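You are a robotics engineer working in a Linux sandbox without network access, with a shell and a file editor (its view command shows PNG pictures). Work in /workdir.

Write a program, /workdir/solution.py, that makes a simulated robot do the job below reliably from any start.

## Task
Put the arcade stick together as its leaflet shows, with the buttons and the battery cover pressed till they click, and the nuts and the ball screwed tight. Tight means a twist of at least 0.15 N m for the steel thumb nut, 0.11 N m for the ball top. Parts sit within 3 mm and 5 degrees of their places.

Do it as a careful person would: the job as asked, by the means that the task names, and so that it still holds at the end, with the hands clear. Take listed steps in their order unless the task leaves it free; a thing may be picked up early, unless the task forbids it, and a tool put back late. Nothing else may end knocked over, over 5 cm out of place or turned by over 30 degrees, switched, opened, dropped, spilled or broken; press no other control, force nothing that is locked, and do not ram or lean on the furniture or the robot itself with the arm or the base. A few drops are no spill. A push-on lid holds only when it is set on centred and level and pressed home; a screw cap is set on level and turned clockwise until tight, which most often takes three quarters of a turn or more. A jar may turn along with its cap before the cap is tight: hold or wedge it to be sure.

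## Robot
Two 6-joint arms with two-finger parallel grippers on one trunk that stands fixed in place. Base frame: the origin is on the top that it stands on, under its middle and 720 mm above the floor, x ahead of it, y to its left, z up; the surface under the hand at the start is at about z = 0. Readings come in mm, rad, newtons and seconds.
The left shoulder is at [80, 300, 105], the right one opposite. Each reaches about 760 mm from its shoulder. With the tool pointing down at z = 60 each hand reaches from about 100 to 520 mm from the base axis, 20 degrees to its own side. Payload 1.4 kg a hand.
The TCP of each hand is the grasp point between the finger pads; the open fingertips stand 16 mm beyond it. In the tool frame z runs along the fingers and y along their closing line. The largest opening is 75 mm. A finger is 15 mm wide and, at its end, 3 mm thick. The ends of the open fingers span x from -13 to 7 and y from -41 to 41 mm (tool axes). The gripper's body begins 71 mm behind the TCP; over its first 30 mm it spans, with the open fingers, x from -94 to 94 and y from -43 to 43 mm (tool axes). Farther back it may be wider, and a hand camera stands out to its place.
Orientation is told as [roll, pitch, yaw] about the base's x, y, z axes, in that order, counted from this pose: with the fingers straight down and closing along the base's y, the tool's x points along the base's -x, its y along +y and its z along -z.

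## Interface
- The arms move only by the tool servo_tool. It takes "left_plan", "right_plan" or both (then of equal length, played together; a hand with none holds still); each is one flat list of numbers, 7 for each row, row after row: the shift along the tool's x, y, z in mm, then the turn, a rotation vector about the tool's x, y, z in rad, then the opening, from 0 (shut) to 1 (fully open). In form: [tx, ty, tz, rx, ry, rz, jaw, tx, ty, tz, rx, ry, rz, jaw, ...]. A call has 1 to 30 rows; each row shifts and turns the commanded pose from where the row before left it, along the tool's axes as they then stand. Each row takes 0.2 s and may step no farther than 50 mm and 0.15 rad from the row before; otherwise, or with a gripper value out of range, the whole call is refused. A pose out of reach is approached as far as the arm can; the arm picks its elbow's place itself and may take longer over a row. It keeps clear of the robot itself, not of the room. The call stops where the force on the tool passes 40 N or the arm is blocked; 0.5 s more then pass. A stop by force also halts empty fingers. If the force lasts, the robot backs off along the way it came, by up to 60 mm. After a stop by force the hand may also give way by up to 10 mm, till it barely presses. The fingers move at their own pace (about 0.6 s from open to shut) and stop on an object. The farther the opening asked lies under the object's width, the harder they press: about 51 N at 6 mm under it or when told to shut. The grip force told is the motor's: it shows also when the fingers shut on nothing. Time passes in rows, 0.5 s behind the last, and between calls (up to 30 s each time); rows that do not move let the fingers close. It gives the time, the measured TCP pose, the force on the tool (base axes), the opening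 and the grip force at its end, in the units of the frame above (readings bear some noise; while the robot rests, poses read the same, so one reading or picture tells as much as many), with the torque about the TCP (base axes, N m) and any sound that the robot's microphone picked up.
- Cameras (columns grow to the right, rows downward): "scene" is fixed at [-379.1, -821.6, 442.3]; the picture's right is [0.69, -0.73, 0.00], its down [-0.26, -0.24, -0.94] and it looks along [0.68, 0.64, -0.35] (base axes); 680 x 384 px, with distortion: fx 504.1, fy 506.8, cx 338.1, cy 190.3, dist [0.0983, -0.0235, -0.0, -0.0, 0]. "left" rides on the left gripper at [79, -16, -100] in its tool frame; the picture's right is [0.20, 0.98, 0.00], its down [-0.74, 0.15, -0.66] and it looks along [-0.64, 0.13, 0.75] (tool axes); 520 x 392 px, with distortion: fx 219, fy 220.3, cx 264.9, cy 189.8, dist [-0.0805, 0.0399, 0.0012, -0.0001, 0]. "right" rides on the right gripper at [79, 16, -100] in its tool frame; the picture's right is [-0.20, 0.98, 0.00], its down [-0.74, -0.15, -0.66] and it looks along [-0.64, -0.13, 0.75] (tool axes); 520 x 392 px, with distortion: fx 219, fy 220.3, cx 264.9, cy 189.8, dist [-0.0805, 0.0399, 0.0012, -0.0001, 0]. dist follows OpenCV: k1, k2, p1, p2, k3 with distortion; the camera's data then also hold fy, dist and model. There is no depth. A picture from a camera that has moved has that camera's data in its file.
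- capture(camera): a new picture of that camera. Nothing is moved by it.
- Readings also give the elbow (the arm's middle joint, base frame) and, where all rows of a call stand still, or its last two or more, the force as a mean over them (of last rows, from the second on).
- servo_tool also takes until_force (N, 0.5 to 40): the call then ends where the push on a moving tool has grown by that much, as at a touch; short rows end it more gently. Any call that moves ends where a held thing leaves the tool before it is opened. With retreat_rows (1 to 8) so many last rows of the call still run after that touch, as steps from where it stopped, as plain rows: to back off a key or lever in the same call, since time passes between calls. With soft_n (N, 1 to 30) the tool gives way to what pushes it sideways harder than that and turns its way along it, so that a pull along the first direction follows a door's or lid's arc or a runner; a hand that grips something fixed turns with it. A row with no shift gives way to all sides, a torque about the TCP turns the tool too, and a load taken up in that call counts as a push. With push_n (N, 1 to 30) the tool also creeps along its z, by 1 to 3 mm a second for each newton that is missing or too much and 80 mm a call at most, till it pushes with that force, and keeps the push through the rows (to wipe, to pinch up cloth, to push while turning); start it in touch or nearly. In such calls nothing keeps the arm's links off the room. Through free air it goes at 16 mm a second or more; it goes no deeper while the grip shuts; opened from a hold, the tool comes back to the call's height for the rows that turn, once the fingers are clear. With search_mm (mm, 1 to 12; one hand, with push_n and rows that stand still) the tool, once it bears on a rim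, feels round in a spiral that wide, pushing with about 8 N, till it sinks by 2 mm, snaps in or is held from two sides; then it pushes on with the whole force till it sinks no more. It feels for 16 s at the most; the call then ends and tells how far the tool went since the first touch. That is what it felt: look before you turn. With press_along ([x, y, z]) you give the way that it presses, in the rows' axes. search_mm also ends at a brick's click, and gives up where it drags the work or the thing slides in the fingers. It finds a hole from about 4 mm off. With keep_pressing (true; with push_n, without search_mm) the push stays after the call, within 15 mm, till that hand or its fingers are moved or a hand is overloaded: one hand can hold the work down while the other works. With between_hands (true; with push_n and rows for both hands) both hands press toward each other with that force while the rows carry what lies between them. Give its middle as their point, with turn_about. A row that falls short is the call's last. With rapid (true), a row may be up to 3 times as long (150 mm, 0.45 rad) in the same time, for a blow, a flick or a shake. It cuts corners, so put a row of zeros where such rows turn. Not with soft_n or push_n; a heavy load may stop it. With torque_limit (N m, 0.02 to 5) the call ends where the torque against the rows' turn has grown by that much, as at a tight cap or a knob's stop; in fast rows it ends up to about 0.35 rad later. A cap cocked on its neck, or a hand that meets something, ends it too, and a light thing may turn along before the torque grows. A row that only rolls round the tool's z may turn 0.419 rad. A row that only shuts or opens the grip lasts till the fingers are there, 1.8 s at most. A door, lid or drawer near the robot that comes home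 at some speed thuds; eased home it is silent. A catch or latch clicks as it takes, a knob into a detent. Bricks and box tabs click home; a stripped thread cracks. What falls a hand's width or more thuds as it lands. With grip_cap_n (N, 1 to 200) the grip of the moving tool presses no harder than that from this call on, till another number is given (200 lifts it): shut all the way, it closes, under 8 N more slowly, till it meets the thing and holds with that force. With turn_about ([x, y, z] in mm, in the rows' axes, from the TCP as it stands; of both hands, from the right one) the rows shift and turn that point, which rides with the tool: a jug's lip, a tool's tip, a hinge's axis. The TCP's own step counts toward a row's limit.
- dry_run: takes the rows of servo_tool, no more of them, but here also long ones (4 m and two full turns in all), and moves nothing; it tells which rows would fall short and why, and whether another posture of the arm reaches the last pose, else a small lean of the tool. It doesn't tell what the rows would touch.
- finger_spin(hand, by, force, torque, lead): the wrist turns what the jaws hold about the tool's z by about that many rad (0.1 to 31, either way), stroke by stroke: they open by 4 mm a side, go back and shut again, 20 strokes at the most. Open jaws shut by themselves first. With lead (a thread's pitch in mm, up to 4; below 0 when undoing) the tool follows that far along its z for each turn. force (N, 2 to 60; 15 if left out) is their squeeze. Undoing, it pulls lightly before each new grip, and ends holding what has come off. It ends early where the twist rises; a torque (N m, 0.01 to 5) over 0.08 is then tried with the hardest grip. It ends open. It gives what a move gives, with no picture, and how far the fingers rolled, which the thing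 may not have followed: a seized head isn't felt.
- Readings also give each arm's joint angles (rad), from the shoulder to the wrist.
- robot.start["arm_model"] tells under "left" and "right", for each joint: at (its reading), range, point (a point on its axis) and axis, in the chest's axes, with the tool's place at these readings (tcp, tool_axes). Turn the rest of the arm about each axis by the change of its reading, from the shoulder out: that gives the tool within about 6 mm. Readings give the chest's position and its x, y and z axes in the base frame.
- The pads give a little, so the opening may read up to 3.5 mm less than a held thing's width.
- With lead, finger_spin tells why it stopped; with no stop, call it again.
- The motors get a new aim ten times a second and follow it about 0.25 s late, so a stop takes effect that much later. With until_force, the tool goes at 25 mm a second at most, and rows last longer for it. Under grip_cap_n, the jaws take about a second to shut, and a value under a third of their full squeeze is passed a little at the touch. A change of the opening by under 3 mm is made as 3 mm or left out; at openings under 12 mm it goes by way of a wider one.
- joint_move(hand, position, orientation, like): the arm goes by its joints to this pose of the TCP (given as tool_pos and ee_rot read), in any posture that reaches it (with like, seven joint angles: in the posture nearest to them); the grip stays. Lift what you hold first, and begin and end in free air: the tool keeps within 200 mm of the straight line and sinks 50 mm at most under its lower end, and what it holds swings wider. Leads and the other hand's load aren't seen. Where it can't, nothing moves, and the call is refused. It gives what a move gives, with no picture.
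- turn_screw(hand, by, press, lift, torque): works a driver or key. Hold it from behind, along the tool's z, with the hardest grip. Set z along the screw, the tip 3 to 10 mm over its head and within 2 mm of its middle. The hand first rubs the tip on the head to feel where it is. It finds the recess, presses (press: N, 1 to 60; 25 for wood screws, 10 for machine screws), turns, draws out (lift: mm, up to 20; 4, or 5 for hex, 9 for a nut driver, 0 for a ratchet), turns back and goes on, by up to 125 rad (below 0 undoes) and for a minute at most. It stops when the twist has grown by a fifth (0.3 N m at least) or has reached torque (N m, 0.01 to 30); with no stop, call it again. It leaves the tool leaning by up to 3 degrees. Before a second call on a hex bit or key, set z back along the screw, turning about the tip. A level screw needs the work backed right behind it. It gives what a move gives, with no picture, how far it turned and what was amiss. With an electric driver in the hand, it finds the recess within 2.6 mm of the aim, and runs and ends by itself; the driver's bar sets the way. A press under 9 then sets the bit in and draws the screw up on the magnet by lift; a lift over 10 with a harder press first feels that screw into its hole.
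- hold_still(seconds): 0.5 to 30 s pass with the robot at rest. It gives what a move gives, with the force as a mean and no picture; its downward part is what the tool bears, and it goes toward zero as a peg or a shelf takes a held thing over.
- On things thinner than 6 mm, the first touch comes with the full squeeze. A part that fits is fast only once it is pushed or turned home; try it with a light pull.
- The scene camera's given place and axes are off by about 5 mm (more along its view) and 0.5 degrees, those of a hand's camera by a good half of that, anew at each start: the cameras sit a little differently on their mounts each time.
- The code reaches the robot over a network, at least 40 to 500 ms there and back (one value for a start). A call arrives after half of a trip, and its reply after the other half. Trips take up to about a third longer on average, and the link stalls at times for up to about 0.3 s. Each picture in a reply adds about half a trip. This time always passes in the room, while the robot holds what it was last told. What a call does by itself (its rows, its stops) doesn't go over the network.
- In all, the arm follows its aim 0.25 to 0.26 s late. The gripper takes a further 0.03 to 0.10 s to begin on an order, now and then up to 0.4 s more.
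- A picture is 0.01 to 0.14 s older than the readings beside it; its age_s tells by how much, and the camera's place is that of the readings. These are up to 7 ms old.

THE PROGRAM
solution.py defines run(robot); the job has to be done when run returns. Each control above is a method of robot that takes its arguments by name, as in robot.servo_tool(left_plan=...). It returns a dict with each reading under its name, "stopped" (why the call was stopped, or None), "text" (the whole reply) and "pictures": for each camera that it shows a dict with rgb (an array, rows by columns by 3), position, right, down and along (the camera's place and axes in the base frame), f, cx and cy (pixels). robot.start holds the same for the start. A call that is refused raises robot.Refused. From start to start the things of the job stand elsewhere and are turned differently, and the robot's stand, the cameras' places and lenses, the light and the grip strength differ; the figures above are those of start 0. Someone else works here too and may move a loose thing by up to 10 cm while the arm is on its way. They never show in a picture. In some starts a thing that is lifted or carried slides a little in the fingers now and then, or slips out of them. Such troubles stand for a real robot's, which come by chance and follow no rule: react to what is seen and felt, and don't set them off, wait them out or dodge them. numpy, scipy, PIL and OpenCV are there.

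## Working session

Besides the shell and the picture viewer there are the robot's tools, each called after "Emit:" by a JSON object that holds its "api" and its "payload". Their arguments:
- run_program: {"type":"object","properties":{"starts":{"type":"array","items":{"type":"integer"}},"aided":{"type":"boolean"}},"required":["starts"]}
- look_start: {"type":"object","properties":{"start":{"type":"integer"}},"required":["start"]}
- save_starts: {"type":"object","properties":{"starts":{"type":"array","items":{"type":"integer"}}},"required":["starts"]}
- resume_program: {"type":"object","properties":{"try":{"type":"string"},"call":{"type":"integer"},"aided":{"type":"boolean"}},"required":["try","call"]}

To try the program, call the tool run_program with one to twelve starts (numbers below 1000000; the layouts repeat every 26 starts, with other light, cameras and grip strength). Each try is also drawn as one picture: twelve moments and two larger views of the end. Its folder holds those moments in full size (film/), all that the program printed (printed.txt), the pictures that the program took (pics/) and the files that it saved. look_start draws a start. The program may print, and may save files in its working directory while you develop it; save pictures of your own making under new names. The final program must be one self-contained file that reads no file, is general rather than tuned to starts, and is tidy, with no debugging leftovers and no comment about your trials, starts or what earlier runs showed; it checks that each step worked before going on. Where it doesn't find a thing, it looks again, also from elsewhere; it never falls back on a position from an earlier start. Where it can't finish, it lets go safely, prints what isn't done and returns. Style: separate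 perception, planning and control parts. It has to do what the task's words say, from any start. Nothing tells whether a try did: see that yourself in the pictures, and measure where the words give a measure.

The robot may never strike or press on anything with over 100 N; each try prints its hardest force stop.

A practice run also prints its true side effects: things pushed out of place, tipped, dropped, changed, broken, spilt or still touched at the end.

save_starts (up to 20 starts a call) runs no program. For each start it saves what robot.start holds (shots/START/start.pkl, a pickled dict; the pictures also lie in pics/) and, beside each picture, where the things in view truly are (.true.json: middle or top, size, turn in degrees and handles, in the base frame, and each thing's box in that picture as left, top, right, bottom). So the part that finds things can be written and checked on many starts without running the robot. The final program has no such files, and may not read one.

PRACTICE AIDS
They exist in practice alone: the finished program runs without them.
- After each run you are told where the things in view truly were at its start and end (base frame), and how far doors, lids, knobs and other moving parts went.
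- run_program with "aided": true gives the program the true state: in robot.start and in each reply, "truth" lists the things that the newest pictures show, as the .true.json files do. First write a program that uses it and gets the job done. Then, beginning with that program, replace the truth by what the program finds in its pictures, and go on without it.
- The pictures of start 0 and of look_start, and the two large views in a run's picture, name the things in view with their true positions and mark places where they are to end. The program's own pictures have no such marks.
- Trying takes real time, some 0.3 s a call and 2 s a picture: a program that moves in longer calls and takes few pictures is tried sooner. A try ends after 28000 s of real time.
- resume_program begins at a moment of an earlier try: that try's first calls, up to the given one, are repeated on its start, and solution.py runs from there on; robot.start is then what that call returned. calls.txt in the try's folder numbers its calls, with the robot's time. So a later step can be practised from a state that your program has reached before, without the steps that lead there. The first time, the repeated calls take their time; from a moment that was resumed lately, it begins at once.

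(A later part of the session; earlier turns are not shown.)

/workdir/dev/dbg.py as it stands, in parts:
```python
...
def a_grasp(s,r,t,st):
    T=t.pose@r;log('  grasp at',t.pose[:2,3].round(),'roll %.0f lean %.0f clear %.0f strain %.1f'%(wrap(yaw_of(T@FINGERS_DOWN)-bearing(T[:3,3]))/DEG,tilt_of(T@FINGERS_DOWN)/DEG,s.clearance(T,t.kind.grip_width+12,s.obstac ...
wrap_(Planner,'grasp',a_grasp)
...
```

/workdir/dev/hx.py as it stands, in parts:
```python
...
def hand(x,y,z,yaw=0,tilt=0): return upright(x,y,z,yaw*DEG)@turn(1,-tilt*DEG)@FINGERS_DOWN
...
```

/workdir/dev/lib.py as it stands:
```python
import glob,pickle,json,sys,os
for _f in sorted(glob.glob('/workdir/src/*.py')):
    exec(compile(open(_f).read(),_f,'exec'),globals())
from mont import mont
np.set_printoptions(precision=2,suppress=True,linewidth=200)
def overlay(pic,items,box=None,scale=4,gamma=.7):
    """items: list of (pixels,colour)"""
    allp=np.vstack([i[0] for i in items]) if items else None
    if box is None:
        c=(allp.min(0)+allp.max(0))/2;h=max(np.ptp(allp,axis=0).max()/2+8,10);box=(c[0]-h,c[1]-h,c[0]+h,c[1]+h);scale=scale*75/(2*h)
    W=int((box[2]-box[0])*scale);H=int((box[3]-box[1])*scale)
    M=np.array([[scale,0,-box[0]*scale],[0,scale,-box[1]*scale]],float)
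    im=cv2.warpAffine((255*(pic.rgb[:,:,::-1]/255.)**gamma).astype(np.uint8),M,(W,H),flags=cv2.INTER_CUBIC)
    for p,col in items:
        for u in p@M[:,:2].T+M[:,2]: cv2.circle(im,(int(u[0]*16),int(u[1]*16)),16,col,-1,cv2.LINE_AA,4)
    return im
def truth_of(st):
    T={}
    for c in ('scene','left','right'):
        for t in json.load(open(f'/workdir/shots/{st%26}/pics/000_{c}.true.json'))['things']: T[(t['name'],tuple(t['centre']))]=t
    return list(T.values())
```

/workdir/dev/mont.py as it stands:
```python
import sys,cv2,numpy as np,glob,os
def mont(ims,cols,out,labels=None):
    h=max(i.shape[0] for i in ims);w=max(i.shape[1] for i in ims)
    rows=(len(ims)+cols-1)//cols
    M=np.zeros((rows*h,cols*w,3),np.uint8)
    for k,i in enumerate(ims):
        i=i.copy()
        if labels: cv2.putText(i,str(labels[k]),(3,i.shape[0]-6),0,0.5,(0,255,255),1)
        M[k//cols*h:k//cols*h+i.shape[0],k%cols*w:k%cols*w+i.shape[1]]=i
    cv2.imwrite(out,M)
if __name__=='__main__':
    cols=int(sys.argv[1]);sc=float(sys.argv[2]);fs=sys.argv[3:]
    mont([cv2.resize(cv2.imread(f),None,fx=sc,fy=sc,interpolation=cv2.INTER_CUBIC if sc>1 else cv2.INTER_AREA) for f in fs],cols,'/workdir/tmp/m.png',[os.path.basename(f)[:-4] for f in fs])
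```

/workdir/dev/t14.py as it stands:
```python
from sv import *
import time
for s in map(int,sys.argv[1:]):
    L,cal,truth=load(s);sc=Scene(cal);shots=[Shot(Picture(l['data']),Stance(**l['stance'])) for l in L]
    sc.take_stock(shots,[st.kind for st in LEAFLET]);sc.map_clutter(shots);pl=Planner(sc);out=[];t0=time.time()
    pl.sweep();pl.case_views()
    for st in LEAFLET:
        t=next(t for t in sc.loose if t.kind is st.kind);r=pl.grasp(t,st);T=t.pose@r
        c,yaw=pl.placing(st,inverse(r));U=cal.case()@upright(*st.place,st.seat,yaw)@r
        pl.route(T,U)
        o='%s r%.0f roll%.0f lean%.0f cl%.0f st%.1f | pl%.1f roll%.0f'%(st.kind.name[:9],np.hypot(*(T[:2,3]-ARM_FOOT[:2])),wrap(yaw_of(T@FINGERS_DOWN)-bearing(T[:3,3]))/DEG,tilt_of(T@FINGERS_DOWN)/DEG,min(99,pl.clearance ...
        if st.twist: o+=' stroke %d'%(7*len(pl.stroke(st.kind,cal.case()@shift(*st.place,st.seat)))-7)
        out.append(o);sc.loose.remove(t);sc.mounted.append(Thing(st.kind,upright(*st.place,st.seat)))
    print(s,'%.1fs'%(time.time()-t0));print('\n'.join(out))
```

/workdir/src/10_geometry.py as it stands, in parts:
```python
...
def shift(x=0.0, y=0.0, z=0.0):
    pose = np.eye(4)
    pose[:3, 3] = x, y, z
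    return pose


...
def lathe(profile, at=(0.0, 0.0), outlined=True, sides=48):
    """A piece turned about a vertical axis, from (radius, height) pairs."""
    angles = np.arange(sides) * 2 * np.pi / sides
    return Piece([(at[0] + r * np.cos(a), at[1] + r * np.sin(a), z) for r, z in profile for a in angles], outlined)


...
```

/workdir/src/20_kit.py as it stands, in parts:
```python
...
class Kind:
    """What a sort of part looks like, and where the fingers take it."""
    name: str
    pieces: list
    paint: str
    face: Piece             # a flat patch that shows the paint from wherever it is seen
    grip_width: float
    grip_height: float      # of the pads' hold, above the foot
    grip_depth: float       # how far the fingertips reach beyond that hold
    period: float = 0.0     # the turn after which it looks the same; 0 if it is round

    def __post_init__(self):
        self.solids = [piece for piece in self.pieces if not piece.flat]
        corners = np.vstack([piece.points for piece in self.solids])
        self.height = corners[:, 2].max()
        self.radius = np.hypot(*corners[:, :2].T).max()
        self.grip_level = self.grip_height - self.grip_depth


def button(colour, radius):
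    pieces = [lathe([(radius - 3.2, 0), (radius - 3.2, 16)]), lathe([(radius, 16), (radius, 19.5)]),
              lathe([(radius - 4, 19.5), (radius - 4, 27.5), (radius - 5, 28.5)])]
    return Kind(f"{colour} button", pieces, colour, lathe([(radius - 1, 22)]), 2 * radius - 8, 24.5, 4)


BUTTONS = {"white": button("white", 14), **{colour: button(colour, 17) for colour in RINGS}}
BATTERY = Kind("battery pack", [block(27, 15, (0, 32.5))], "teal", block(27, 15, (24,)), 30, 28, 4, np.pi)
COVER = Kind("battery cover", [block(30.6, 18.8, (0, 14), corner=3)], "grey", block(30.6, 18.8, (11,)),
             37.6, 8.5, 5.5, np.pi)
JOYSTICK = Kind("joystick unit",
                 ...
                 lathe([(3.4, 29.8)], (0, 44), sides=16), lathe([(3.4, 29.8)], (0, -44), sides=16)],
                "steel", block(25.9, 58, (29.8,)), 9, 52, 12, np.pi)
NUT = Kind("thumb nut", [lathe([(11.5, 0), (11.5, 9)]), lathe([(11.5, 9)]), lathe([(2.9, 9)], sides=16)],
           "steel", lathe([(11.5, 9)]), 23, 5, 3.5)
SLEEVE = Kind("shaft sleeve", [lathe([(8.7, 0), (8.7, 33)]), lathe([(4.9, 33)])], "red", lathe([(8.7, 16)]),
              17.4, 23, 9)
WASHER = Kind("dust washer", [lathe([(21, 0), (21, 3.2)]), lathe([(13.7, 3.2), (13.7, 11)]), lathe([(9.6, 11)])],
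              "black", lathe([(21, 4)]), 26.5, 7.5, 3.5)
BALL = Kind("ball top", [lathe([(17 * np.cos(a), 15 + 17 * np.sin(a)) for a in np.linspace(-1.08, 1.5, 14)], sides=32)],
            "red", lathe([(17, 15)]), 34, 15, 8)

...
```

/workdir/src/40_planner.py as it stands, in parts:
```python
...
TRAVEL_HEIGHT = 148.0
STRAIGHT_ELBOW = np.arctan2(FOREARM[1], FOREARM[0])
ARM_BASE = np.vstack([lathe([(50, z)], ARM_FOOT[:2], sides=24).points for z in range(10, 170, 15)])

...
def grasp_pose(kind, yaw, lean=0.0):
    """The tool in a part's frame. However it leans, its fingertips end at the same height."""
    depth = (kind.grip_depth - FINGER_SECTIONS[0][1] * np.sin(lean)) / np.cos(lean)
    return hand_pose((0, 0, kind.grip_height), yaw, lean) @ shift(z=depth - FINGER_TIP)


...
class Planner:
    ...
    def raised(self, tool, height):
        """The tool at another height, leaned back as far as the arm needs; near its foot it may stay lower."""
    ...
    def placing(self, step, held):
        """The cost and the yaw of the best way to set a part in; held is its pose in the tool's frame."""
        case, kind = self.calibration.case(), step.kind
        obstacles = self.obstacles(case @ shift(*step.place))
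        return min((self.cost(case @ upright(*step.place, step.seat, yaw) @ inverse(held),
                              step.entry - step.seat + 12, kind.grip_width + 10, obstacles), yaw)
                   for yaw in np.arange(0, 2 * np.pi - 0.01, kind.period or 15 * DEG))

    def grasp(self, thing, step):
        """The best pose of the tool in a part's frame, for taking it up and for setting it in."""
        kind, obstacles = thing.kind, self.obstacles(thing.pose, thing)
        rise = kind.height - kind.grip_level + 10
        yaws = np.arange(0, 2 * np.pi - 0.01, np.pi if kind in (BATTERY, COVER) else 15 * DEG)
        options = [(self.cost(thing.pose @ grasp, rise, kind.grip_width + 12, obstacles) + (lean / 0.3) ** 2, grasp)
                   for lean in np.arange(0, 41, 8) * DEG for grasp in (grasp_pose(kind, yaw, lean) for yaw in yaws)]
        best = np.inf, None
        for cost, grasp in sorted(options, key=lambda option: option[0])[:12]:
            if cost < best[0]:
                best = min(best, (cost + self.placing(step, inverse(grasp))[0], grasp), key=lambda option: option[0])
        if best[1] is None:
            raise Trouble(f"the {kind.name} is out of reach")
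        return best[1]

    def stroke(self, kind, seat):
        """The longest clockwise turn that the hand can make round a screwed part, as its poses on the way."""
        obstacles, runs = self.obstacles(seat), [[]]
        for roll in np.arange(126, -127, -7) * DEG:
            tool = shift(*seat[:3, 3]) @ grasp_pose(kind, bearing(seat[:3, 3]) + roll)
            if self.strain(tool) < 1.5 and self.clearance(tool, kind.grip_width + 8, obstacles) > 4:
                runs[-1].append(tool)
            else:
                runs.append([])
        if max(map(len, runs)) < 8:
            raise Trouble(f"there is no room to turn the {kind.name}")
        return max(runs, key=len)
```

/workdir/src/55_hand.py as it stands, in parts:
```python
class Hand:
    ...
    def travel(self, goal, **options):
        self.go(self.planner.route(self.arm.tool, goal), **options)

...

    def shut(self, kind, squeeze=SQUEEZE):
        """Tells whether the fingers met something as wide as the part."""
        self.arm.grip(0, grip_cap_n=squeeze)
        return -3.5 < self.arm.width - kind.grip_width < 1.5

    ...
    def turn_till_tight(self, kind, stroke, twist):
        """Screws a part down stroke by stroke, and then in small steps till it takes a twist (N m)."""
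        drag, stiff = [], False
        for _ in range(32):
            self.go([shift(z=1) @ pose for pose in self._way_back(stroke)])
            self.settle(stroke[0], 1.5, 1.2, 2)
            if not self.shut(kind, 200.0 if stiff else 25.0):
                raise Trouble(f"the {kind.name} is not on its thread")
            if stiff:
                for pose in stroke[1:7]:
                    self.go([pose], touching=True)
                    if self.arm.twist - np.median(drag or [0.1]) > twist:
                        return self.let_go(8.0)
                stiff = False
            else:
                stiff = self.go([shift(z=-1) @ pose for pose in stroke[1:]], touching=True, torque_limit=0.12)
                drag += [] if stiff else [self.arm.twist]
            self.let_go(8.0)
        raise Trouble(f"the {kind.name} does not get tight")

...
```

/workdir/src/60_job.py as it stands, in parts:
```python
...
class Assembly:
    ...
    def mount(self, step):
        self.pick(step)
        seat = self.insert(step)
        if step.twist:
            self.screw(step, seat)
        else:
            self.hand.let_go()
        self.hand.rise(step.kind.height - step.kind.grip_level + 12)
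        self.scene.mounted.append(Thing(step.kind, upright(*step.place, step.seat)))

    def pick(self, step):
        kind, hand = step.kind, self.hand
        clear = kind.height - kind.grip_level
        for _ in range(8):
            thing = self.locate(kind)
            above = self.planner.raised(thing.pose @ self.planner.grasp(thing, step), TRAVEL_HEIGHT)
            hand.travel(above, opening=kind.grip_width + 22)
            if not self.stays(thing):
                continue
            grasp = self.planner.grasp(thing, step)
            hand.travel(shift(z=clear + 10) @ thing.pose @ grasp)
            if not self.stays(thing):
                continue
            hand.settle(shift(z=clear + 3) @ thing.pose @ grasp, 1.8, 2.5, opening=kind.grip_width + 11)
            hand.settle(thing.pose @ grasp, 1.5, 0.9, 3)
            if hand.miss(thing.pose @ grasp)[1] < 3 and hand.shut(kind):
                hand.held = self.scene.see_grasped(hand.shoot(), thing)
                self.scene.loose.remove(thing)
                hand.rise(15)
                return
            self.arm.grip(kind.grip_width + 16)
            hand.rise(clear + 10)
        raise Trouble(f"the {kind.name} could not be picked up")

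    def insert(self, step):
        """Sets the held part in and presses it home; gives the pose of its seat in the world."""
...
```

```bash
cd /workdir; python - <<'E'
import re
def sub(p,*pairs):
    s=open(p).read()
    for a,b in zip(pairs[::2],pairs[1::2]):
        assert a in s,(p,a)
        s=s.replace(a,b)
    open(p,'w').write(s)
sub('src/20_kit.py','    grip_width: float\n','    grip_widths: tuple      # across its y, and for a box also across its x\n',
'''        self.grip_level = self.grip_height - self.grip_depth
''','''        self.cover = self.height - self.grip_height + self.grip_depth    # how far it reaches up between the fingers

    def width(self, grasp):
        """Between the fingers, for a pose of the tool in the part's frame or the other way round."""
        return self.grip_widths[0 if abs(grasp[1, 1]) > 0.7 else -1]
'''.replace('self.cover','self.rise'),
'2 * radius - 8, 24.5, 4)','(2 * radius - 8,), 24.5, 4)','(24,)), 30, 28','(24,)), (30, 54), 28','37.6, 8.5','(37.6, 61.2), 8.5','(29.8,)), 9, 52','(29.8,)), (9,), 52','9)]), 23, 5','9)]), (23,), 5','17.4, 23','(17.4,), 23','26.5, 7.5','(26.5,), 7.5','15)]), 34, 15','15)]), (34,), 15')
sub('src/40_planner.py','kind.grip_width + 10','kind.width(held) + 10','''        rise = kind.height - kind.grip_level + 10
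        yaws = np.arange(0, 2 * np.pi - 0.01, np.pi if kind in (BATTERY, COVER) else 15 * DEG)
        options = [(self.cost(thing.pose @ grasp, rise, kind.grip_width + 12, obstacles) + (lean / 0.3) ** 2, grasp)
                   for lean in np.arange(0, 41, 8) * DEG for grasp in (grasp_pose(kind, yaw, lean) for yaw in yaws)]
''','''        options = []
        for lean in np.arange(-16, 41, 8) * DEG:
            for yaw in np.arange(0, 360, 90 if len(kind.grip_widths) > 1 else 15) * DEG:
                grasp = grasp_pose(kind, yaw, lean)
                cost = self.cost(thing.pose @ grasp, kind.rise + 10, kind.width(grasp) + 12, obstacles)
                options.append((cost + (lean / 0.3) ** 2 + 1.5 * (kind.width(grasp) > 50), grasp))
''','kind.grip_width + 8','kind.width(tool) + 8')
sub('src/55_hand.py','''    def shut(self, kind, squeeze=SQUEEZE):
        """Tells whether the fingers met something as wide as the part."""''','''    def shut(self, width, squeeze=SQUEEZE):
        """Tells whether the fingers met something of about that width."""''','- kind.grip_width <','- width <','self.shut(kind, 200','self.shut(kind.width(stroke[0]), 200')
sub('src/60_job.py','step.kind.height - step.kind.grip_level + 12','step.kind.rise + 12','''        clear = kind.height - kind.grip_level
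''','','''            above = self.planner.raised(thing.pose @ self.planner.grasp(thing, step), TRAVEL_HEIGHT)
            hand.travel(above, opening=kind.grip_width + 22)
''','''            grasp = self.planner.grasp(thing, step)
            hand.travel(self.planner.raised(thing.pose @ grasp, TRAVEL_HEIGHT), opening=kind.width(grasp) + 22)
''','''            hand.travel(shift(z=clear + 10) @ thing.pose @ grasp)
''','''            width = kind.width(grasp)
            hand.travel(shift(z=kind.rise + 10) @ thing.pose @ grasp, opening=width + 22)
''','clear + 3','kind.rise + 3','kind.grip_width + 11','width + 11','hand.shut(kind)','hand.shut(width)','kind.grip_width + 16','width + 16','clear + 10','kind.rise + 10')
sub('dev/dbg.py','t.kind.grip_width','t.kind.width(r)')
sub('dev/t14.py','t.kind.grip_width','t.kind.width(r)',"    print(s,'%.1fs'%(time.time()-t0));print('\\n'.join(out))","    print(s,'%.1fs'%(time.time()-t0));print('\\n'.join(o for o in out if int(re.search(r'cl(-?\\d+)',o)[1])<9 or float(re.search(r'st(\\S+) \\|',o)[1])>1.5))","import time","import time,re")
open('dev/sub.py','w').write('''def sub(p,*pairs):
    p='/workdir/'+p;s=open(p).read()
    for a,b in zip(pairs[::2],pairs[1::2]):
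        assert a in s,(p,a)
        s=s.replace(a,b)
    open(p,'w').write(s)
''')
E
cd dev; OMP_NUM_THREADS=1 python t14.py 1 2 6 10 12 13 17 20 23 24 25
```

```text
1 3.0s
battery p r128 roll86 lean8 cl7 st0.0 | pl14.0 roll-22
battery c r93 roll-89 lean8 cl-3 st0.0 | pl2.5 roll68
2 2.9s
battery c r93 roll-54 lean8 cl-2 st0.0 | pl2.4 roll-34
6 3.3s

10 2.7s

12 3.6s
battery p r99 roll-58 lean16 cl-10 st0.0 | pl14.8 roll64
13 2.6s

17 3.1s

20 3.0s

23 3.0s

24 2.7s

25 3.4s
```

```bash
cd /workdir/dev; python - <<'E'
from sub import sub
sub('src/40_planner.py','lathe([(50, z)], ARM_FOOT[:2], sides=24).points for z in range(10, 170, 15)','lathe([(40, z)], ARM_FOOT[:2], sides=24).points for z in range(10, 150, 15)')
sub('src/20_kit.py','(30, 54), 28, 4','(30, 54), 29, 3.5')
E
OMP_NUM_THREADS=1 python t14.py 1 2 12
```

```text
1 3.0s
battery p r128 roll86 lean0 cl2 st0.0 | pl0.0 roll-22
battery c r93 roll90 lean16 cl5 st0.0 | pl2.5 roll68
2 3.0s
battery c r93 roll-54 lean8 cl-2 st0.0 | pl2.4 roll-34
12 4.4s
battery p r99 roll-57 lean16 cl-8 st0.0 | pl14.3 roll64
```

Emit:
{"api": "run_program", "payload": {"starts": [0,1,13], "aided": true}}

```text
start 0: the program ran to its end; ended at 1154 s after 721 calls; force stops 0; side effects: none; picture: runs/027_start0/film.png
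truly, at the start (base frame, mm): arcade stick case middle [242.0, -205.0, 32.0], turned -84.0 degrees; joystick unit middle [412.0, -234.0, 38.0], turned -28.0 degrees; shaft sleeve middle [405.0, -120.0, 17.0], turned -68.0 degrees; dust washer middle [250.0, -5.0, 6.0], turned -71.0 degrees; battery pack middle [122.0, -494.0, 17.0], turned -125.0 degrees; battery cover middle [224.0, -448.0, 7.0], turned -80.0 degrees; white arcade button middle [320.0, -514.0, 14.0], turned -89.0 degrees; white arcade button middle [475.0, -505.0, 14.0], turned -83.0 degrees; red arcade button middle [290.0, -395.0, 14.0], turned -93.0 degrees; yellow arcade button middle [359.0, -459.0, 14.0], turned -94.0 degrees; green arcade button middle [356.0, -404.0, 14.0], turned -78.0 degrees; blue arcade button middle [299.0, -460.0, 14.0], turned -95.0 degrees; orange arcade button middle [436.0, -333.0, 14.0], turned -101.0 degrees; purple arcade button middle [435.0, -412.0, 14.0], turned -69.0 degrees; steel thumb nut middle [293.0, 62.0, 5.0], turned -61.0 degrees; steel thumb nut middle [228.0, 64.0, 5.0], turned -93.0 degrees
truly, at the end (base frame, mm): arcade stick case middle [242.0, -205.0, 32.0], turned -84.0 degrees; joystick unit middle [225.0, -117.0, 62.0], turned 96.0 degrees; battery cover middle [299.0, -185.0, 53.0], turned 96.0 degrees; white arcade button middle [311.0, -260.0, 45.0], turned -39.0 degrees; white arcade button middle [316.0, -304.0, 45.0], turned 58.0 degrees; red arcade button middle [245.0, -209.0, 45.0], turned -42.0 degrees; yellow arcade button middle [257.0, -255.0, 45.0], turned -58.0 degrees; green arcade button middle [260.0, -303.0, 45.0], turned -57.0 degrees; blue arcade button middle [190.0, -210.0, 45.0], turned -43.0 degrees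; orange arcade button middle [203.0, -257.0, 45.0], turned 24.0 degrees; purple arcade button middle [206.0, -305.0, 45.0], turned -49.0 degrees; steel thumb nut middle [182.0, -122.0, 58.0], turned -160.0 degrees; cover plate middle [408.0, 350.0, 7.0], turned -90.0 degrees; switchboard base middle [303.0, 350.0, 37.0], turned -90.0 degrees; red indicator module middle [398.0, 145.0, 19.0], turned -90.0 degrees; rocker module middle [318.0, 145.0, 19.0], turned -90.0 degrees
The arcade stick is put together.
clock 1154.4 calls 721

start 1: the program ran to its end; ended at 243 s after 123 calls; force stops 1, the hardest at 44 N; side effects: none; picture: runs/027_start1/film.png
truly, at the start (base frame, mm): arcade stick case middle [298.0, -205.0, 32.0], turned -92.0 degrees; joystick unit middle [438.0, -155.0, 38.0], turned 0.0 degrees; shaft sleeve middle [325.0, -33.0, 17.0], turned -103.0 degrees; dust washer middle [144.0, -14.0, 6.0], turned -67.0 degrees; battery pack middle [116.0, -416.0, 17.0], turned -75.0 degrees; battery cover middle [164.0, -283.0, 7.0], turned -82.0 degrees; white arcade button middle [197.0, -517.0, 14.0], turned -61.0 degrees; white arcade button middle [337.0, -528.0, 14.0], turned -105.0 degrees; red arcade button middle [285.0, -394.0, 14.0], turned -76.0 degrees; yellow arcade button middle [337.0, -447.0, 14.0], turned -88.0 degrees; green arcade button middle [352.0, -382.0, 14.0], turned -90.0 degrees; blue arcade button middle [222.0, -437.0, 14.0], turned -116.0 degrees; orange arcade button middle [430.0, -356.0, 14.0], turned -60.0 degrees; purple arcade button middle [389.0, -436.0, 14.0], turned -93.0 degrees; steel thumb nut middle [303.0, 33.0, 5.0], turned -127.0 degrees; steel thumb nut middle [425.0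, 43.0, 5.0], turned -82.0 degrees
truly, at the end (base frame, mm): arcade stick case middle [307.0, -193.0, 32.0], turned -91.0 degrees; joystick unit middle [438.0, -155.0, 38.0], turned 0.0 degrees; shaft sleeve middle [325.0, -33.0, 17.0], turned -103.0 degrees; dust washer middle [144.0, -14.0, 6.0], turned -67.0 degrees; battery cover middle [164.0, -283.0, 7.0], turned -82.0 degrees; white arcade button middle [194.0, -520.0, 14.0], turned -62.0 degrees; white arcade button middle [337.0, -528.0, 14.0], turned -105.0 degrees; red arcade button middle [285.0, -394.0, 14.0], turned -76.0 degrees; yellow arcade button middle [337.0, -447.0, 14.0], turned -88.0 degrees; green arcade button middle [352.0, -382.0, 14.0], turned -90.0 degrees; blue arcade button middle [214.0, -395.0, 14.0], turned -111.0 degrees; orange arcade button middle [430.0, -356.0, 14.0], turned -60.0 degrees; purple arcade button middle [389.0, -436.0, 14.0], turned -93.0 degrees; steel thumb nut middle [303.0, 33.0, 5.0], turned -127.0 degrees; steel thumb nut middle [425.0, 43.0, 5.0], turned -82.0 degrees; ball top middle [412.0, -24.0, 16.0], turned -93.0 degrees
Stopped: the arm was stopped (stopped in row 11 (right hand): the force on the tool passed its limit at 44 N (the readings are from after the stop); the commanded pose is now the measured one). Not done: battery pack, battery cover, white button, white button, green button, yellow button, red button, purple button, orange button, blue button, joystick unit, thumb nut, thumb nut, shaft sleeve, dust washer, ball top.
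clock 242.5 calls 123

start 13: the program ran to its end; ended at 386 s after 303 calls; force stops 0; side effects: as lever is still touched; picture: runs/027_start13/film.png
truly, at the start (base frame, mm): arcade stick case middle [335.0, -155.0, 32.0], turned -90.0 degrees; joystick unit middle [486.0, -133.0, 38.0], turned 3.0 degrees; shaft sleeve middle [496.0, -13.0, 17.0], turned -75.0 degrees; dust washer middle [195.0, 40.0, 6.0], turned -115.0 degrees; battery pack middle [248.0, -454.0, 17.0], turned -109.0 degrees; battery cover middle [182.0, -280.0, 7.0], turned -116.0 degrees; white arcade button middle [274.0, -352.0, 14.0], turned -103.0 degrees; white arcade button middle [303.0, -429.0, 14.0], turned -80.0 degrees; red arcade button middle [332.0, -341.0, 14.0], turned -68.0 degrees; yellow arcade button middle [410.0, -405.0, 14.0], turned -95.0 degrees; green arcade button middle [490.0, -231.0, 14.0], turned -70.0 degrees; blue arcade button middle [399.0, -345.0, 14.0], turned -71.0 degrees; orange arcade button middle [475.0, -327.0, 14.0], turned -88.0 degrees; purple arcade button middle [485.0, -404.0, 14.0], turned -99.0 degrees; steel thumb nut middle [390.0, 101.0, 5.0], turned -109.0 degrees; ball top middle [480.0, 43.0, 16.0], turned -91.0 degrees
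truly, at the end (base frame, mm): arcade stick case middle [335.0, -155.0, 32.0], turned -90.0 degrees; joystick unit middle [246.0, -380.0, 153.0], turned -15.0 degrees; shaft sleeve middle [496.0, -13.0, 17.0], turned -75.0 degrees; dust washer middle [195.0, 40.0, 6.0], turned -115.0 degrees; battery cover middle [394.0, -142.0, 53.0], turned -90.0 degrees; white arcade button middle [398.0, -262.0, 45.0], turned -89.0 degrees; white arcade button middle [398.0, -218.0, 45.0], turned -35.0 degrees; red arcade button middle [337.0, -159.0, 45.0], turned 21.0 degrees; yellow arcade button middle [345.0, -207.0, 45.0], turned -21.0 degrees; green arcade button middle [343.0, -255.0, 45.0], turned -116.0 degrees; blue arcade button middle [283.0, -155.0, 45.0], turned 4.0 degrees; orange arcade button middle [291.0, -203.0, 45.0], turned 31.0 degrees; purple arcade button middle [289.0, -251.0, 45.0], turned -68.0 degrees; steel thumb nut middle [390.0, 101.0, 5.0], turned -109.0 degrees; ball top middle [480.0, 43.0, 16.0], turned -91.0 degrees; rocker module middle [368.0, 195.0, 19.0], turned -90.0 degrees
Stopped: the case is not where it was. Not done: joystick unit, thumb nut, thumb nut, shaft sleeve, dust washer, ball top.
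clock 386.4 calls 303
```

View /workdir/runs/027_start0/film.png

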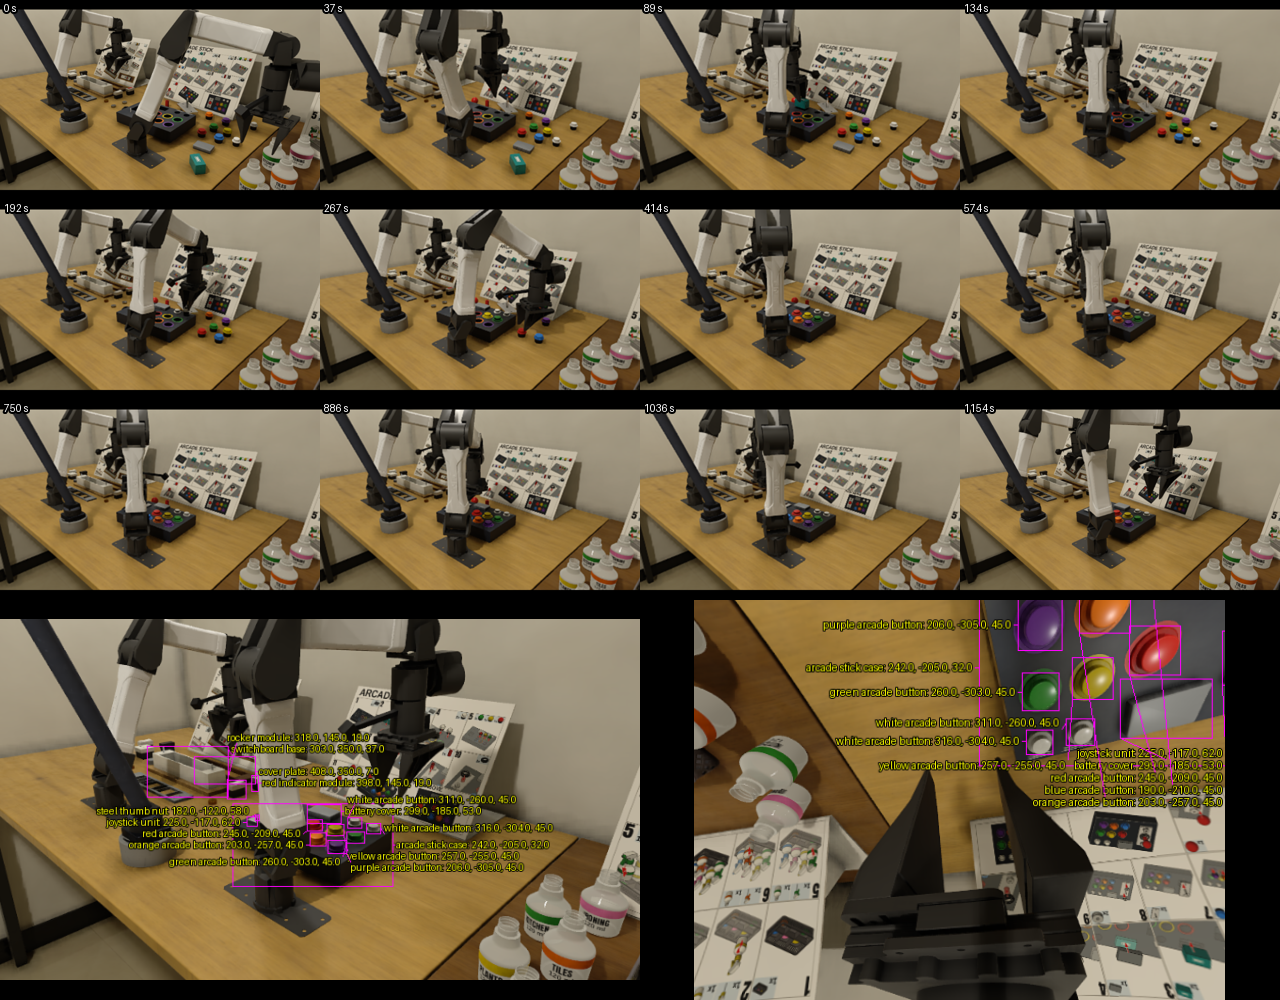

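```bash
cd /workdir
sed -n '/=== 15/,$p' runs/027_start0/debug.txt | cut -c1-260 | head -90
```

```text
=== 15 ball top t 1007.5
CHECKPOINT ck_15 call 649
  grasp at [392. -45.] roll 8 lean 8 clear 25 strain 0.0
    #650 t1010 n9 tcp [391.2 -38.3 153.2] y45 F [-2.9 -1.5 -1.7] Mz 0.01 w 55.6 g 0.0  
  shot #651
  stock 1 / 1 ball top d [ 0.9 -1.9];
  grasp at [393. -47.] roll -7 lean 8 clear 20 strain 0.0
    #652 t1013 n7 tcp [385.2 -52.9  41.8] y30 F [3.7 3.  1.9] Mz 0.02 w 55.6 g 0.0  
  shot #653
  stock 1 / 1 ball top d [-0.1  0.5];
    #654 t1014 n2 tcp [389.2 -50.   42.9] y30 F [-0.4  0.9 -1. ] Mz 0.04 w 44.9 g 0.0  
    #655 t1015 n3 tcp [391.7 -48.3  47. ] y30 F [ 0.2 -0.4 -1.5] Mz 0.0 w 44.9 g 0.2  
  settled 1.4 -2.0
    #656 t1017 n6 tcp [390.3 -47.9  23.6] y30 F [-1.4 -1.3  1. ] Mz 0.03 w 44.9 g 0.1  
    #657 t1018 n1 tcp [391.5 -49.4  21.9] y30 F [-4.8 -3.  -0.1] Mz -0.04 w 44.9 g 0.1  
    #658 t1018 n1 tcp [392.1 -47.7  20.3] y30 F [-2.5 -1.7 -0.3] Mz 0.02 w 44.9 g 0.1  
  settled 0.7 -0.8
    #659 t1020 n1 tcp [392.3 -46.7  20.1] y30 F [ 0.  -1.   1.2] Mz 0.01 w 32.5 g 38.8 {'grip_cap_n': 40.0} 
  shot #660
  grasped [ 3.45 -0.29 19.88] axis [-7.9 -0.1] 0.85
    #661 t1021 n3 tcp [393.1 -48.   30.5] y30 F [-0.3 -0.4 -1.7] Mz 0.02 w 32.5 g 39.4  
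    #662 t1024 n11 tcp [ 222.7 -119.7  151.5] y50 F [-0.2 -0.4 -0.8] Mz -0.03 w 32.5 g 39.2 part [ 0.8  1.6 85.3]  
  shot #663
  case [-0.27 -0.14 -0.23 -0.03  0.04 -0.11] places 1
  held same
  mounted joystick unit [-88.7  -7.9 -22. ] yaw -0.3 tilt 0.0 0.94
    #664 t1026 n3 tcp [ 221.2 -119.5  131. ] y51 F [2.  0.9 1. ] Mz 0.01 w 32.5 g 38.7 part [ 0.6  0.1 64.9]  
  shot #665
  case [-0.37  0.12 -0.15 -0.02  0.03  0.07] places 1
  held same
  mounted joystick unit [-88.7  -7.9 -22. ] yaw -0.3 tilt 0.0 0.95
    #666 t1027 n1 tcp [ 221.1 -117.1  124.3] y51 F [-1.2 -1.4 -0.9] Mz -0.02 w 32.5 g 38.6 part [-2.   0.3 58.2]  
    #667 t1027 n1 tcp [ 220.6 -118.3  123.6] y51 F [ 0.5  0.2 -0.7] Mz 0.0 w 32.5 g 38.3 part [-0.7 -0.4 57.5]  
  settled 0.6 -0.4
    #668 t1029 n3 tcp [ 220.  -119.   113.5] y51 F [ 1.9 -0.1  3.1] Mz 0.02 w 32.5 g 38.4 part [-0.  -1.1 47.4]  
  feel_in True
CHECKPOINT ck_15s call 668
    #669 t1030 n2 tcp [ 220.7 -119.4  113.4] y51 F [-0.5  0.9  3.7] Mz -0.04 w 32.5 g 38.7 part [ 0.4 -0.4 47.2]  
    #670 t1030 n1 tcp [ 220.7 -119.5  113.6] y51 F [ 0.6  0.4 -0.4] Mz 0.0 w 32.5 g 39.3  
    #671 t1031 n1 tcp [ 220.7 -119.5  113.6] y51 F [-0.4 -0.3  0.3] Mz 0.02 w 40.6 g 0.0  
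  stroke 35
    #672 t1036 n19 tcp [ 220.  -120.6  112.9] y168 F [ 0.8  0.7 -0.3] Mz 0.0 w 40.6 g 0.0  
    #673 t1037 n1 tcp [ 220.5 -118.6  109.1] y168 F [-0.6 -1.1 -0.4] Mz 0.06 w 40.6 g 0.1  
  settled 0.4 -1.1
    #674 t1038 n1 tcp [ 220.4 -118.5  108.8] y168 F [ 0.2 -1.3 -0.1] Mz 0.0 w 32.6 g 25.0 {'grip_cap_n': 25.0} 
    #676 t1049 n34 tcp [ 220.9 -118.7  108.2] y-70 F [2.2 2.3 0.6] Mz 0.05 w 32.6 g 25.4 {'torque_limit': 0.12} 
    #677 t1049 n1 tcp [ 221.4 -119.1  108. ] y-70 F [-1.3 -1.   0.3] Mz 0.02 w 32.6 g 24.4  
    #678 t1050 n1 tcp [ 221.1 -119.   108.1] y-70 F [-0.3 -0.4 -0.7] Mz 0.01 w 40.6 g 0.1  
    #680 t1058 n35 tcp [ 221.2 -118.8  112. ] y168 F [1.1 1.9 0.8] Mz -0.04 w 40.6 g 0.1  
    #681 t1059 n1 tcp [ 221.4 -118.5  110.2] y167 F [-0.3  0.3  1.4] Mz 0.01 w 40.6 g 0.0  
  settled 0.6 0.1
    #682 t1060 n1 tcp [ 220.6 -118.8  110.2] y168 F [-0.2 -0.3  1.8] Mz 0.02 w 33.0 g 22.9 {'grip_cap_n': 25.0} 
    #684 t1069 n34 tcp [ 221.3 -118.9  109.6] y-70 F [2.6 2.3 1.2] Mz 0.05 w 33.0 g 23.4 {'torque_limit': 0.12} 
    #685 t1070 n1 tcp [ 221.8 -119.6  109.4] y-70 F [-1.5  0.3 -0.3] Mz -0.04 w 33.0 g 22.8  
    #686 t1071 n1 tcp [ 221.7 -119.7  109.5] y-70 F [-0.1 -0.7  0.4] Mz -0.01 w 41.0 g 0.1  
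    #688 t1079 n35 tcp [ 222.4 -120.   112.1] y167 F [ 0.   1.6 -0.3] Mz 0.01 w 41.0 g 0.2  
    #689 t1080 n1 tcp [ 222.1 -119.8  110.3] y167 F [-1.   1.3  0.4] Mz 0.0 w 41.0 g 0.1  
    #690 t1081 n1 tcp [ 221.9 -119.8  110.4] y167 F [-0.1  0.6  0.4] Mz -0.01 w 41.0 g 0.0  
    #691 t1082 n1 tcp [ 221.4 -119.2  110.2] y168 F [ 0.5 -1.  -0.5] Mz 0.0 w 41.0 g 0.1  
  settled 0.7 -0.0
    #692 t1083 n1 tcp [ 220.8 -118.6  110.3] y167 F [0.9 0.1 0.5] Mz 0.0 w 33.0 g 23.5 {'grip_cap_n': 25.0} 
    #694 t1091 n34 tcp [ 220.6 -117.8  109.4] y-70 F [2.  1.8 2.1] Mz 0.07 w 33.0 g 24.0 {'torque_limit': 0.12} 
    #695 t1092 n1 tcp [ 221.1 -118.2  109.4] y-71 F [-1.2 -0.8  0.5] Mz 0.02 w 32.9 g 23.2  
    #696 t1093 n1 tcp [ 221.  -118.2  109.3] y-70 F [-1.1 -0.5  0.7] Mz -0.02 w 41.0 g 0.1  
    #698 t1102 n35 tcp [ 220.5 -118.   112.4] y167 F [-0.5  1.   0.3] Mz -0.03 w 41.0 g 0.0  
    #699 t1102 n1 tcp [ 220.3 -118.8  109. ] y167 F [0.6 0.4 1.3] Mz 0.01 w 41.0 g 0.0  
  settled 0.6 -1.2
    #700 t1104 n1 tcp [ 221.  -118.9  109. ] y168 F [ 0.6 -0.2  0.3] Mz -0.03 w 32.9 g 23.4 {'grip_cap_n': 25.0} 
    #702 t1116 n34 tcp [ 221.2 -119.   108.3] y-70 F [1.  1.2 0.8] Mz 0.07 w 32.8 g 23.3 {'torque_limit': 0.12} 
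    #703 t1117 n1 tcp [ 220.5 -118.4  108.3] y-69 F [-1.1  0.7  0.1] Mz 0.0 w 32.8 g 23.0  
    #704 t1118 n1 tcp [ 221.6 -119.3  108.3] y-70 F [0.2 1.3 0. ] Mz 0.0 w 40.8 g 0.0  
    #706 t1126 n35 tcp [ 221.3 -120.2  111.8] y168 F [-1.5 -0.7 -0.8] Mz -0.01 w 40.8 g 0.1  
    #707 t1127 n1 tcp [ 221.4 -119.2  109.8] y167 F [-1.5 -0.9  0.4] Mz 0.03 w 40.8 g 0.1  
  settled 0.8 -0.4
    #708 t1128 n1 tcp [ 220.8 -118.9  109.2] y168 F [-0.6 -1.   1.8] Mz 0.01 w 33.1 g 23.8 {'grip_cap_n': 25.0} 
    #709 t1135 n34 tcp [ 221.2 -118.6  108.8] y49 F [0.1 0.9 1.3] Mz -0.11 w 33.1 g 23.7 {'torque_limit': 0.12} ['stopped in row 18 (right hand): the torque grew by the amount asked; the commanded pose is now the measured one']
    #710 t1136 n1 tcp [ 221.1 -118.5  108.8] y49 F [-1.2  0.3 -0.3] Mz -0.11 w 33.1 g 24.1  
    #711 t1137 n1 tcp [ 220.9 -118.3  108.8] y49 F [-0.4  0.3  0.7] Mz -0.01 w 41.2 g 0.1  
    #712 t1142 n18 tcp [ 221.4 -119.3  110.7] y168 F [-0.1  0.7 -0.3] Mz -0.01 w 41.2 g 0.0  
    #713 t1142 n1 tcp [ 220.9 -119.4  108.6] y168 F [-1.5 -1.  -1. ] Mz 0.05 w 41.2 g 0.1  
    #714 t1143 n1 tcp [ 221.5 -118.9  110.6] y167 F [0.7 2.1 0.9] Mz -0.02 w 41.2 g 0.1  
  settled 0.7 0.3
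    #715 t1144 n1 tcp [ 220.6 -118.4  110.7] y167 F [ 0.1 -0.8 -0.2] Mz 0.04 w 32.9 g 50.7 {'grip_cap_n': 200.0} 
    #716 t1145 n1 tcp [ 220.7 -118.6  110.5] y161 F [-1.3 -2.7 -0.1] Mz 0.23 w 32.9 g 51.0  
    #717 t1146 n1 tcp [ 220.5 -118.5  110.8] y156 F [ 0.4 -4.6  0.1] Mz 0.6 w 32.9 g 51.5  
    #718 t1146 n1 tcp [ 220.6 -118.9  110.6] y156 F [1.7 0.3 0.3] Mz 0.17 w 32.9 g 50.2  
    #719 t1148 n1 tcp [ 220.7 -118.6  110.6] y156 F [1.4 0.8 1.8] Mz 0.03 w 41.0 g 0.1  
    #720 t1149 n4 tcp [ 220.  -119.4  145.1] y156 F [-1. -2. -2.] Mz 0.04 w 41.0 g 0.2  
    #721 t1154 n23 tcp [ 253.5 -379.8  169.4] y0 F [0.  1.1 0.3] Mz -0.01 w 41.0 g 0.1  
```

```bash
cd /workdir; sed -n '/=== 0/,$p' runs/027_start1/debug.txt | cut -c1-230 | head -70; echo; sed -n '/=== 10/,$p' runs/027_start13/debug.txt | cut -c1-200 | tail -12
```

```text
=== 0 battery pack t 54.2
CHECKPOINT ck_0 call 37
  grasp at [ 102. -421.] roll 86 lean 0 clear 16 strain 0.0
    #38 t75 n13 tcp [ 105.6 -421.5  149.5] y15 F [ 0.2 -0.9  0. ] Mz -0.04 w 75.0 g 0.2  
  shot #39
  stock 16 / 16 battery pack d [2.3 0.1];
  grasp at [ 104. -421.] roll 85 lean 0 clear 18 strain 0.0
    #40 t77 n6 tcp [ 100.1 -422.4   67.4] y15 F [ 2.  -0.3 10.9] Mz -0.06 w 75.0 g 0.2  ["right hand out of reach, approached as far as the arm can: row 6 (row 6: the arm would meet the robot's body; short by 4.0 mm and 0.0 rad)"]
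  shot #41
  stock 16 / 16 battery pack d [-0.7  0.7];
    #42 t79 n4 tcp [  98.9 -418.6   66.9] y15 F [ 1.1  0.5 10. ] Mz -0.07 w 65.0 g 0.0  ["right hand out of reach, approached as far as the arm can: row 2 (row 2: the arm would meet the robot's body; short by 5.0 mm and 0.0 rad)"]
    #43 t81 n8 tcp [ 104.7 -422.6   42.6] y15 F [-1.4  0.5  1. ] Mz 0.03 w 65.0 g 0.1  
    #44 t82 n3 tcp [ 104.9 -422.3   45.9] y15 F [-1.3  0.1 -1. ] Mz 0.0 w 65.0 g 0.1  
    #45 t83 n2 tcp [ 103.7 -422.    48.9] y14 F [-0.3  0.3 -0.6] Mz 0.02 w 65.0 g 0.0  
  settled 1.7 0.1
    #46 t84 n2 tcp [ 102.8 -420.5   42.9] y15 F [-0.9  0.4  0. ] Mz 0.05 w 65.0 g 0.1  ["right hand out of reach, approached as far as the arm can: row 2 (row 2: the arm would meet the robot's body; short by 4.0 mm and 0.0 rad)"]
    #47 t86 n2 tcp [ 103.  -420.2   42.9] y15 F [-0.4  0.6  0.4] Mz -0.03 w 65.0 g 0.1  
    #48 t87 n2 tcp [ 103.  -420.3   42.8] y15 F [0.  0.4 0.8] Mz -0.01 w 65.0 g 0.0  
    #49 t88 n2 tcp [ 103.  -420.3   42.7] y15 F [-1.2  0.5  0.8] Mz 0.01 w 65.0 g 0.0  
  settled 0.4 3.9
    #50 t89 n1 tcp [ 102.3 -420.2   42.4] y15 F [0.4 0.3 1.3] Mz -0.04 w 70.0 g 0.0  
    #51 t90 n3 tcp [ 106.1 -423.8   62.6] y15 F [-0.2 -1.4 -0.6] Mz 0.0 w 70.0 g 0.1  
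  grasp at [ 103. -420.] roll 85 lean 0 clear 18 strain 0.0
    #52 t92 n5 tcp [ 114.  -432.8  150. ] y15 F [ 0.4 -0.8  0.5] Mz -0.04 w 75.0 g 0.0  
  shot #53
  stock 16 / 16 battery pack d [ 0.8 -0.8];
  grasp at [ 104. -421.] roll 85 lean 0 clear 18 strain 0.0
    #54 t94 n6 tcp [  99.6 -421.8   73.5] y15 F [ 0.3 -0.9  1.5] Mz -0.02 w 75.0 g 0.1  ["right hand out of reach, approached as far as the arm can: row 6 (row 6: the arm would meet the robot's body; short by 18.0 mm and 0.0 rad)"
  shot #55
  stock 16 / 16 battery pack d [-0.7  0.8];
    #56 t96 n6 tcp [  99.1 -421.1   71.4] y15 F [-0.1 -0.9  0.7] Mz -0.02 w 65.0 g 0.1  ["right hand out of reach, approached as far as the arm can: row 2 (row 2: the arm would meet the robot's body; short by 4.0 mm and 0.0 rad)"]
    #57 t98 n8 tcp [  98.3 -419.8   68.2] y15 F [ 1.7 -0.7  8. ] Mz -0.03 w 65.0 g 0.1  
    #58 t100 n8 tcp [  98.3 -419.7   68.2] y15 F [ 0.5 -2.4  9.8] Mz -0.01 w 65.0 g 0.1  
    #59 t103 n8 tcp [  99.2 -419.5   64. ] y15 F [ 0.6 -0.4  1.3] Mz 0.02 w 65.0 g 0.0  
    #60 t105 n6 tcp [  98.9 -419.3   62.9] y15 F [ 0.7 -2.1  1.7] Mz 0.04 w 65.0 g 0.1  
  settled 4.6 14.1
    #61 t106 n6 tcp [  98.9 -419.3   62.9] y15 F [ 0.4 -0.3  0.6] Mz -0.01 w 65.0 g 0.0  ["right hand out of reach, approached as far as the arm can: row 2 (row 2: the arm would meet the robot's body; short by 4.0 mm and 0.0 rad)"
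    #62 t107 n9 tcp [  98.9 -419.3   62.6] y15 F [ 0.9 -0.5  2.1] Mz -0.01 w 65.0 g 0.1  ["right hand out of reach, approached as far as the arm can: row 4 (row 4: the arm would meet the robot's body; short by 3.0 mm and 0.0 rad)"
    #63 t110 n9 tcp [  98.9 -419.3   62.5] y15 F [ 0.3 -0.6  1.5] Mz 0.01 w 65.0 g 0.2  
    #64 t112 n9 tcp [  98.9 -419.2   62.5] y15 F [ 0.8 -0.8  2. ] Mz 0.0 w 65.0 g 0.1  
  settled 4.6 23.7
    #65 t113 n1 tcp [  99.8 -420.8   61.7] y15 F [ 0.8 -1.5  2. ] Mz 0.0 w 69.9 g 0.0  
    #66 t115 n3 tcp [ 120.3 -437.9   75.3] y15 F [-1.6  1.1 -1.1] Mz 0.04 w 69.9 g 0.1  
  grasp at [ 103. -420.] roll 85 lean 0 clear 18 strain 0.0
    #67 t116 n5 tcp [ 153.8 -467.5  125.9] y15 F [-1.4  1.2 -2. ] Mz 0.01 w 74.9 g 0.2  
  shot #68
  stock 16 / 16 battery pack d [ 1.4 -0. ]; yellow button d [3.1 0.5];
  grasp at [ 105. -420.] roll 85 lean 0 clear 18 strain 0.0
    #69 t119 n9 tcp [ 100.3 -422.4   69.4] y15 F [ 1.6 -1.3  1.5] Mz 0.0 w 74.9 g 0.1  
  shot #70
  stock 16 / 16 battery pack d [-1.   0.2];
    #71 t121 n4 tcp [  99.9 -421.4   68.4] y15 F [ 0.9 -0.9  0.8] Mz -0.03 w 65.0 g 0.1  ["right hand out of reach, approached as far as the arm can: row 1 (row 1: the arm would meet the robot's body; short by 7.0 mm and 0.017 rad
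    #72 t122 n8 tcp [  99.5 -420.1   67.7] y15 F [ 0.3 -0.9  0.3] Mz 0.02 w 65.0 g 0.1  ["right hand out of reach, approached as far as the arm can: row 4 (row 4: the arm would meet the robot's body; short by 3.0 mm and 0.017 rad)
    #73 t123 n8 tcp [  99.5 -420.1   67.7] y15 F [0.2 0.  1.4] Mz 0.06 w 65.0 g 0.0  ["right hand out of reach, approached as far as the arm can: row 2 (row 2: the arm would meet the robot's body; short by 3.0 mm and 0.017 rad)"]
    #74 t124 n8 tcp [  99.3 -420.1   67.6] y15 F [-0.3 -0.9  0.7] Mz 0.02 w 65.0 g 0.0  ["right hand out of reach, approached as far as the arm can: row 2 (row 2: the arm would meet the robot's body; short by 3.0 mm and 0.017 rad)
    #75 t126 n8 tcp [  99.3 -420.    67.6] y15 F [-0.2 -1.6 -0.2] Mz 0.03 w 65.0 g 0.1  ["right hand out of reach, approached as far as the arm can: row 2 (row 2: the arm would meet the robot's body; short by 3.0 mm and 0.017 rad)
  settled 3.8 18.8
    #76 t126 n6 tcp [  99.3 -420.    67.6] y15 F [-0.2 -1.   0.8] Mz 0.0 w 65.0 g 0.1  ["right hand out of reach, approached as far as the arm can: row 1 (row 1: the arm would meet the robot's body; short by 4.0 mm and 0.017 rad)"
    #77 t128 n12 tcp [  99.3 -420.    67.5] y15 F [ 0.  -1.9  0.2] Mz 0.01 w 65.0 g 0.0  ["right hand out of reach, approached as far as the arm can: row 2 (row 2: the arm would meet the robot's body; short by 3.0 mm and 0.0 rad)"
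    #78 t129 n12 tcp [  99.3 -420.    67.5] y15 F [-0.1 -0.7 -0.1] Mz 0.03 w 65.0 g 0.1  ["right hand out of reach, approached as far as the arm can: row 2 (row 2: the arm would meet the robot's body; short by 3.0 mm and 0.0 rad)"
    #79 t130 n12 tcp [  99.4 -419.9   67.4] y15 F [ 0.1 -0.3 -0.1] Mz 0.01 w 65.0 g 0.0  ["right hand out of reach, approached as far as the arm can: row 2 (row 2: the arm would meet the robot's body; short by 3.0 mm and 0.0 rad)"
  settled 3.7 28.7
    #80 t131 n1 tcp [  99.5 -420.5   67.3] y15 F [0.7 0.9 0.1] Mz -0.02 w 69.9 g 0.2  
    #81 t132 n3 tcp [ 126.7 -427.5   68.9] y15 F [-0.8  0.5 -0.5] Mz 0.02 w 69.9 g 0.1  
  grasp at [ 104. -420.] roll 85 lean 0 clear 18 strain 0.0
    #82 t134 n5 tcp [ 179.3 -459.    92.3] y15 F [-1.6  1.  -0.7] Mz -0.01 w 74.9 g 0.1  
  shot #83
  stock 16 / 16 battery pack d [0.4 0. ]; battery cover d [ 0.5 -3.6]; green button d [2.9 1.2]; purple button d [3.1 1.2];
  grasp at [ 104. -420.] roll 85 lean 0 clear 18 strain 0.0
    #84 t137 n10 tcp [ 120.  -398.9   62.9] y18 F [ 0.7 -0.8 -0.3] Mz 0.03 w 74.9 g 0.0  ["right hand out of reach, approached as far as the arm can: row 10 (row 10: the arm would meet the robot's body; short by 20.0 mm and 0.0 ra

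    #296 t375 n1 tcp [ 488.5 -132.6   56.1] y18 F [-3.8 -0.2 -1. ] Mz 0.02 w 20.5 g 0.0  
    #297 t376 n1 tcp [ 488.6 -132.9   56.3] y18 F [0.1 0.  0. ] Mz -0.01 w 20.5 g 0.0  
  settled 1.3 1.7
    #298 t377 n1 tcp [ 489.6 -133.2   55.3] y18 F [-4.3 -2.5 -0.3] Mz -0.02 w 8.1 g 44.3 {'grip_cap_n': 40.0} 
  shot #299
  grasped [15.88 -0.1  53.29] axis [-16.1   0.2] 0.85
    #300 t378 n3 tcp [ 487.8 -134.1   66.4] y18 F [-1.4  0.1 -2.2] Mz -0.02 w 8.1 g 44.1  
    #301 t382 n16 tcp [334.6 -64.8 147.3] y104 F [ 2.1  1.  -1. ] Mz -0.05 w 8.1 g 44.4 part [-1.4  1.7 45.7]  
  shot #302
  case None places 1
  TROUBLE the case is not where it was
    #303 t386 n17 tcp [ 252.9 -379.7  171.3] y0 F [ 1.   0.2 -1.3] Mz -0.02 w 8.1 g 44.5  
```

```bash
cd /workdir; ls runs/027_start1/film; python - <<'E'
import cv2,glob,sys
sys.path.insert(0,'dev')
from mont import mont
f=sorted(glob.glob('runs/027_start1/film/*'))
g=lambda i:(255*(i/255.)**.55).astype('uint8')
ims=[cv2.resize(g(cv2.imread(x))[100:384,180:480],None,fx=1.7,fy=1.7,interpolation=cv2.INTER_CUBIC) for x in f[2:7]]
ims.append(cv2.resize(g(cv2.imread(f[0]))[0:284,380:680],None,fx=1.7,fy=1.7,interpolation=cv2.INTER_CUBIC))
mont(ims,3,'tmp/m.png')
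E
```

```text
00_0s.png
01_18s.png
02_34s.png
03_54s.png
04_81s.png
05_98s.png
06_112s.png
07_134s.png
08_151s.png
09_184s.png
10_205s.png
11_243s.png
```

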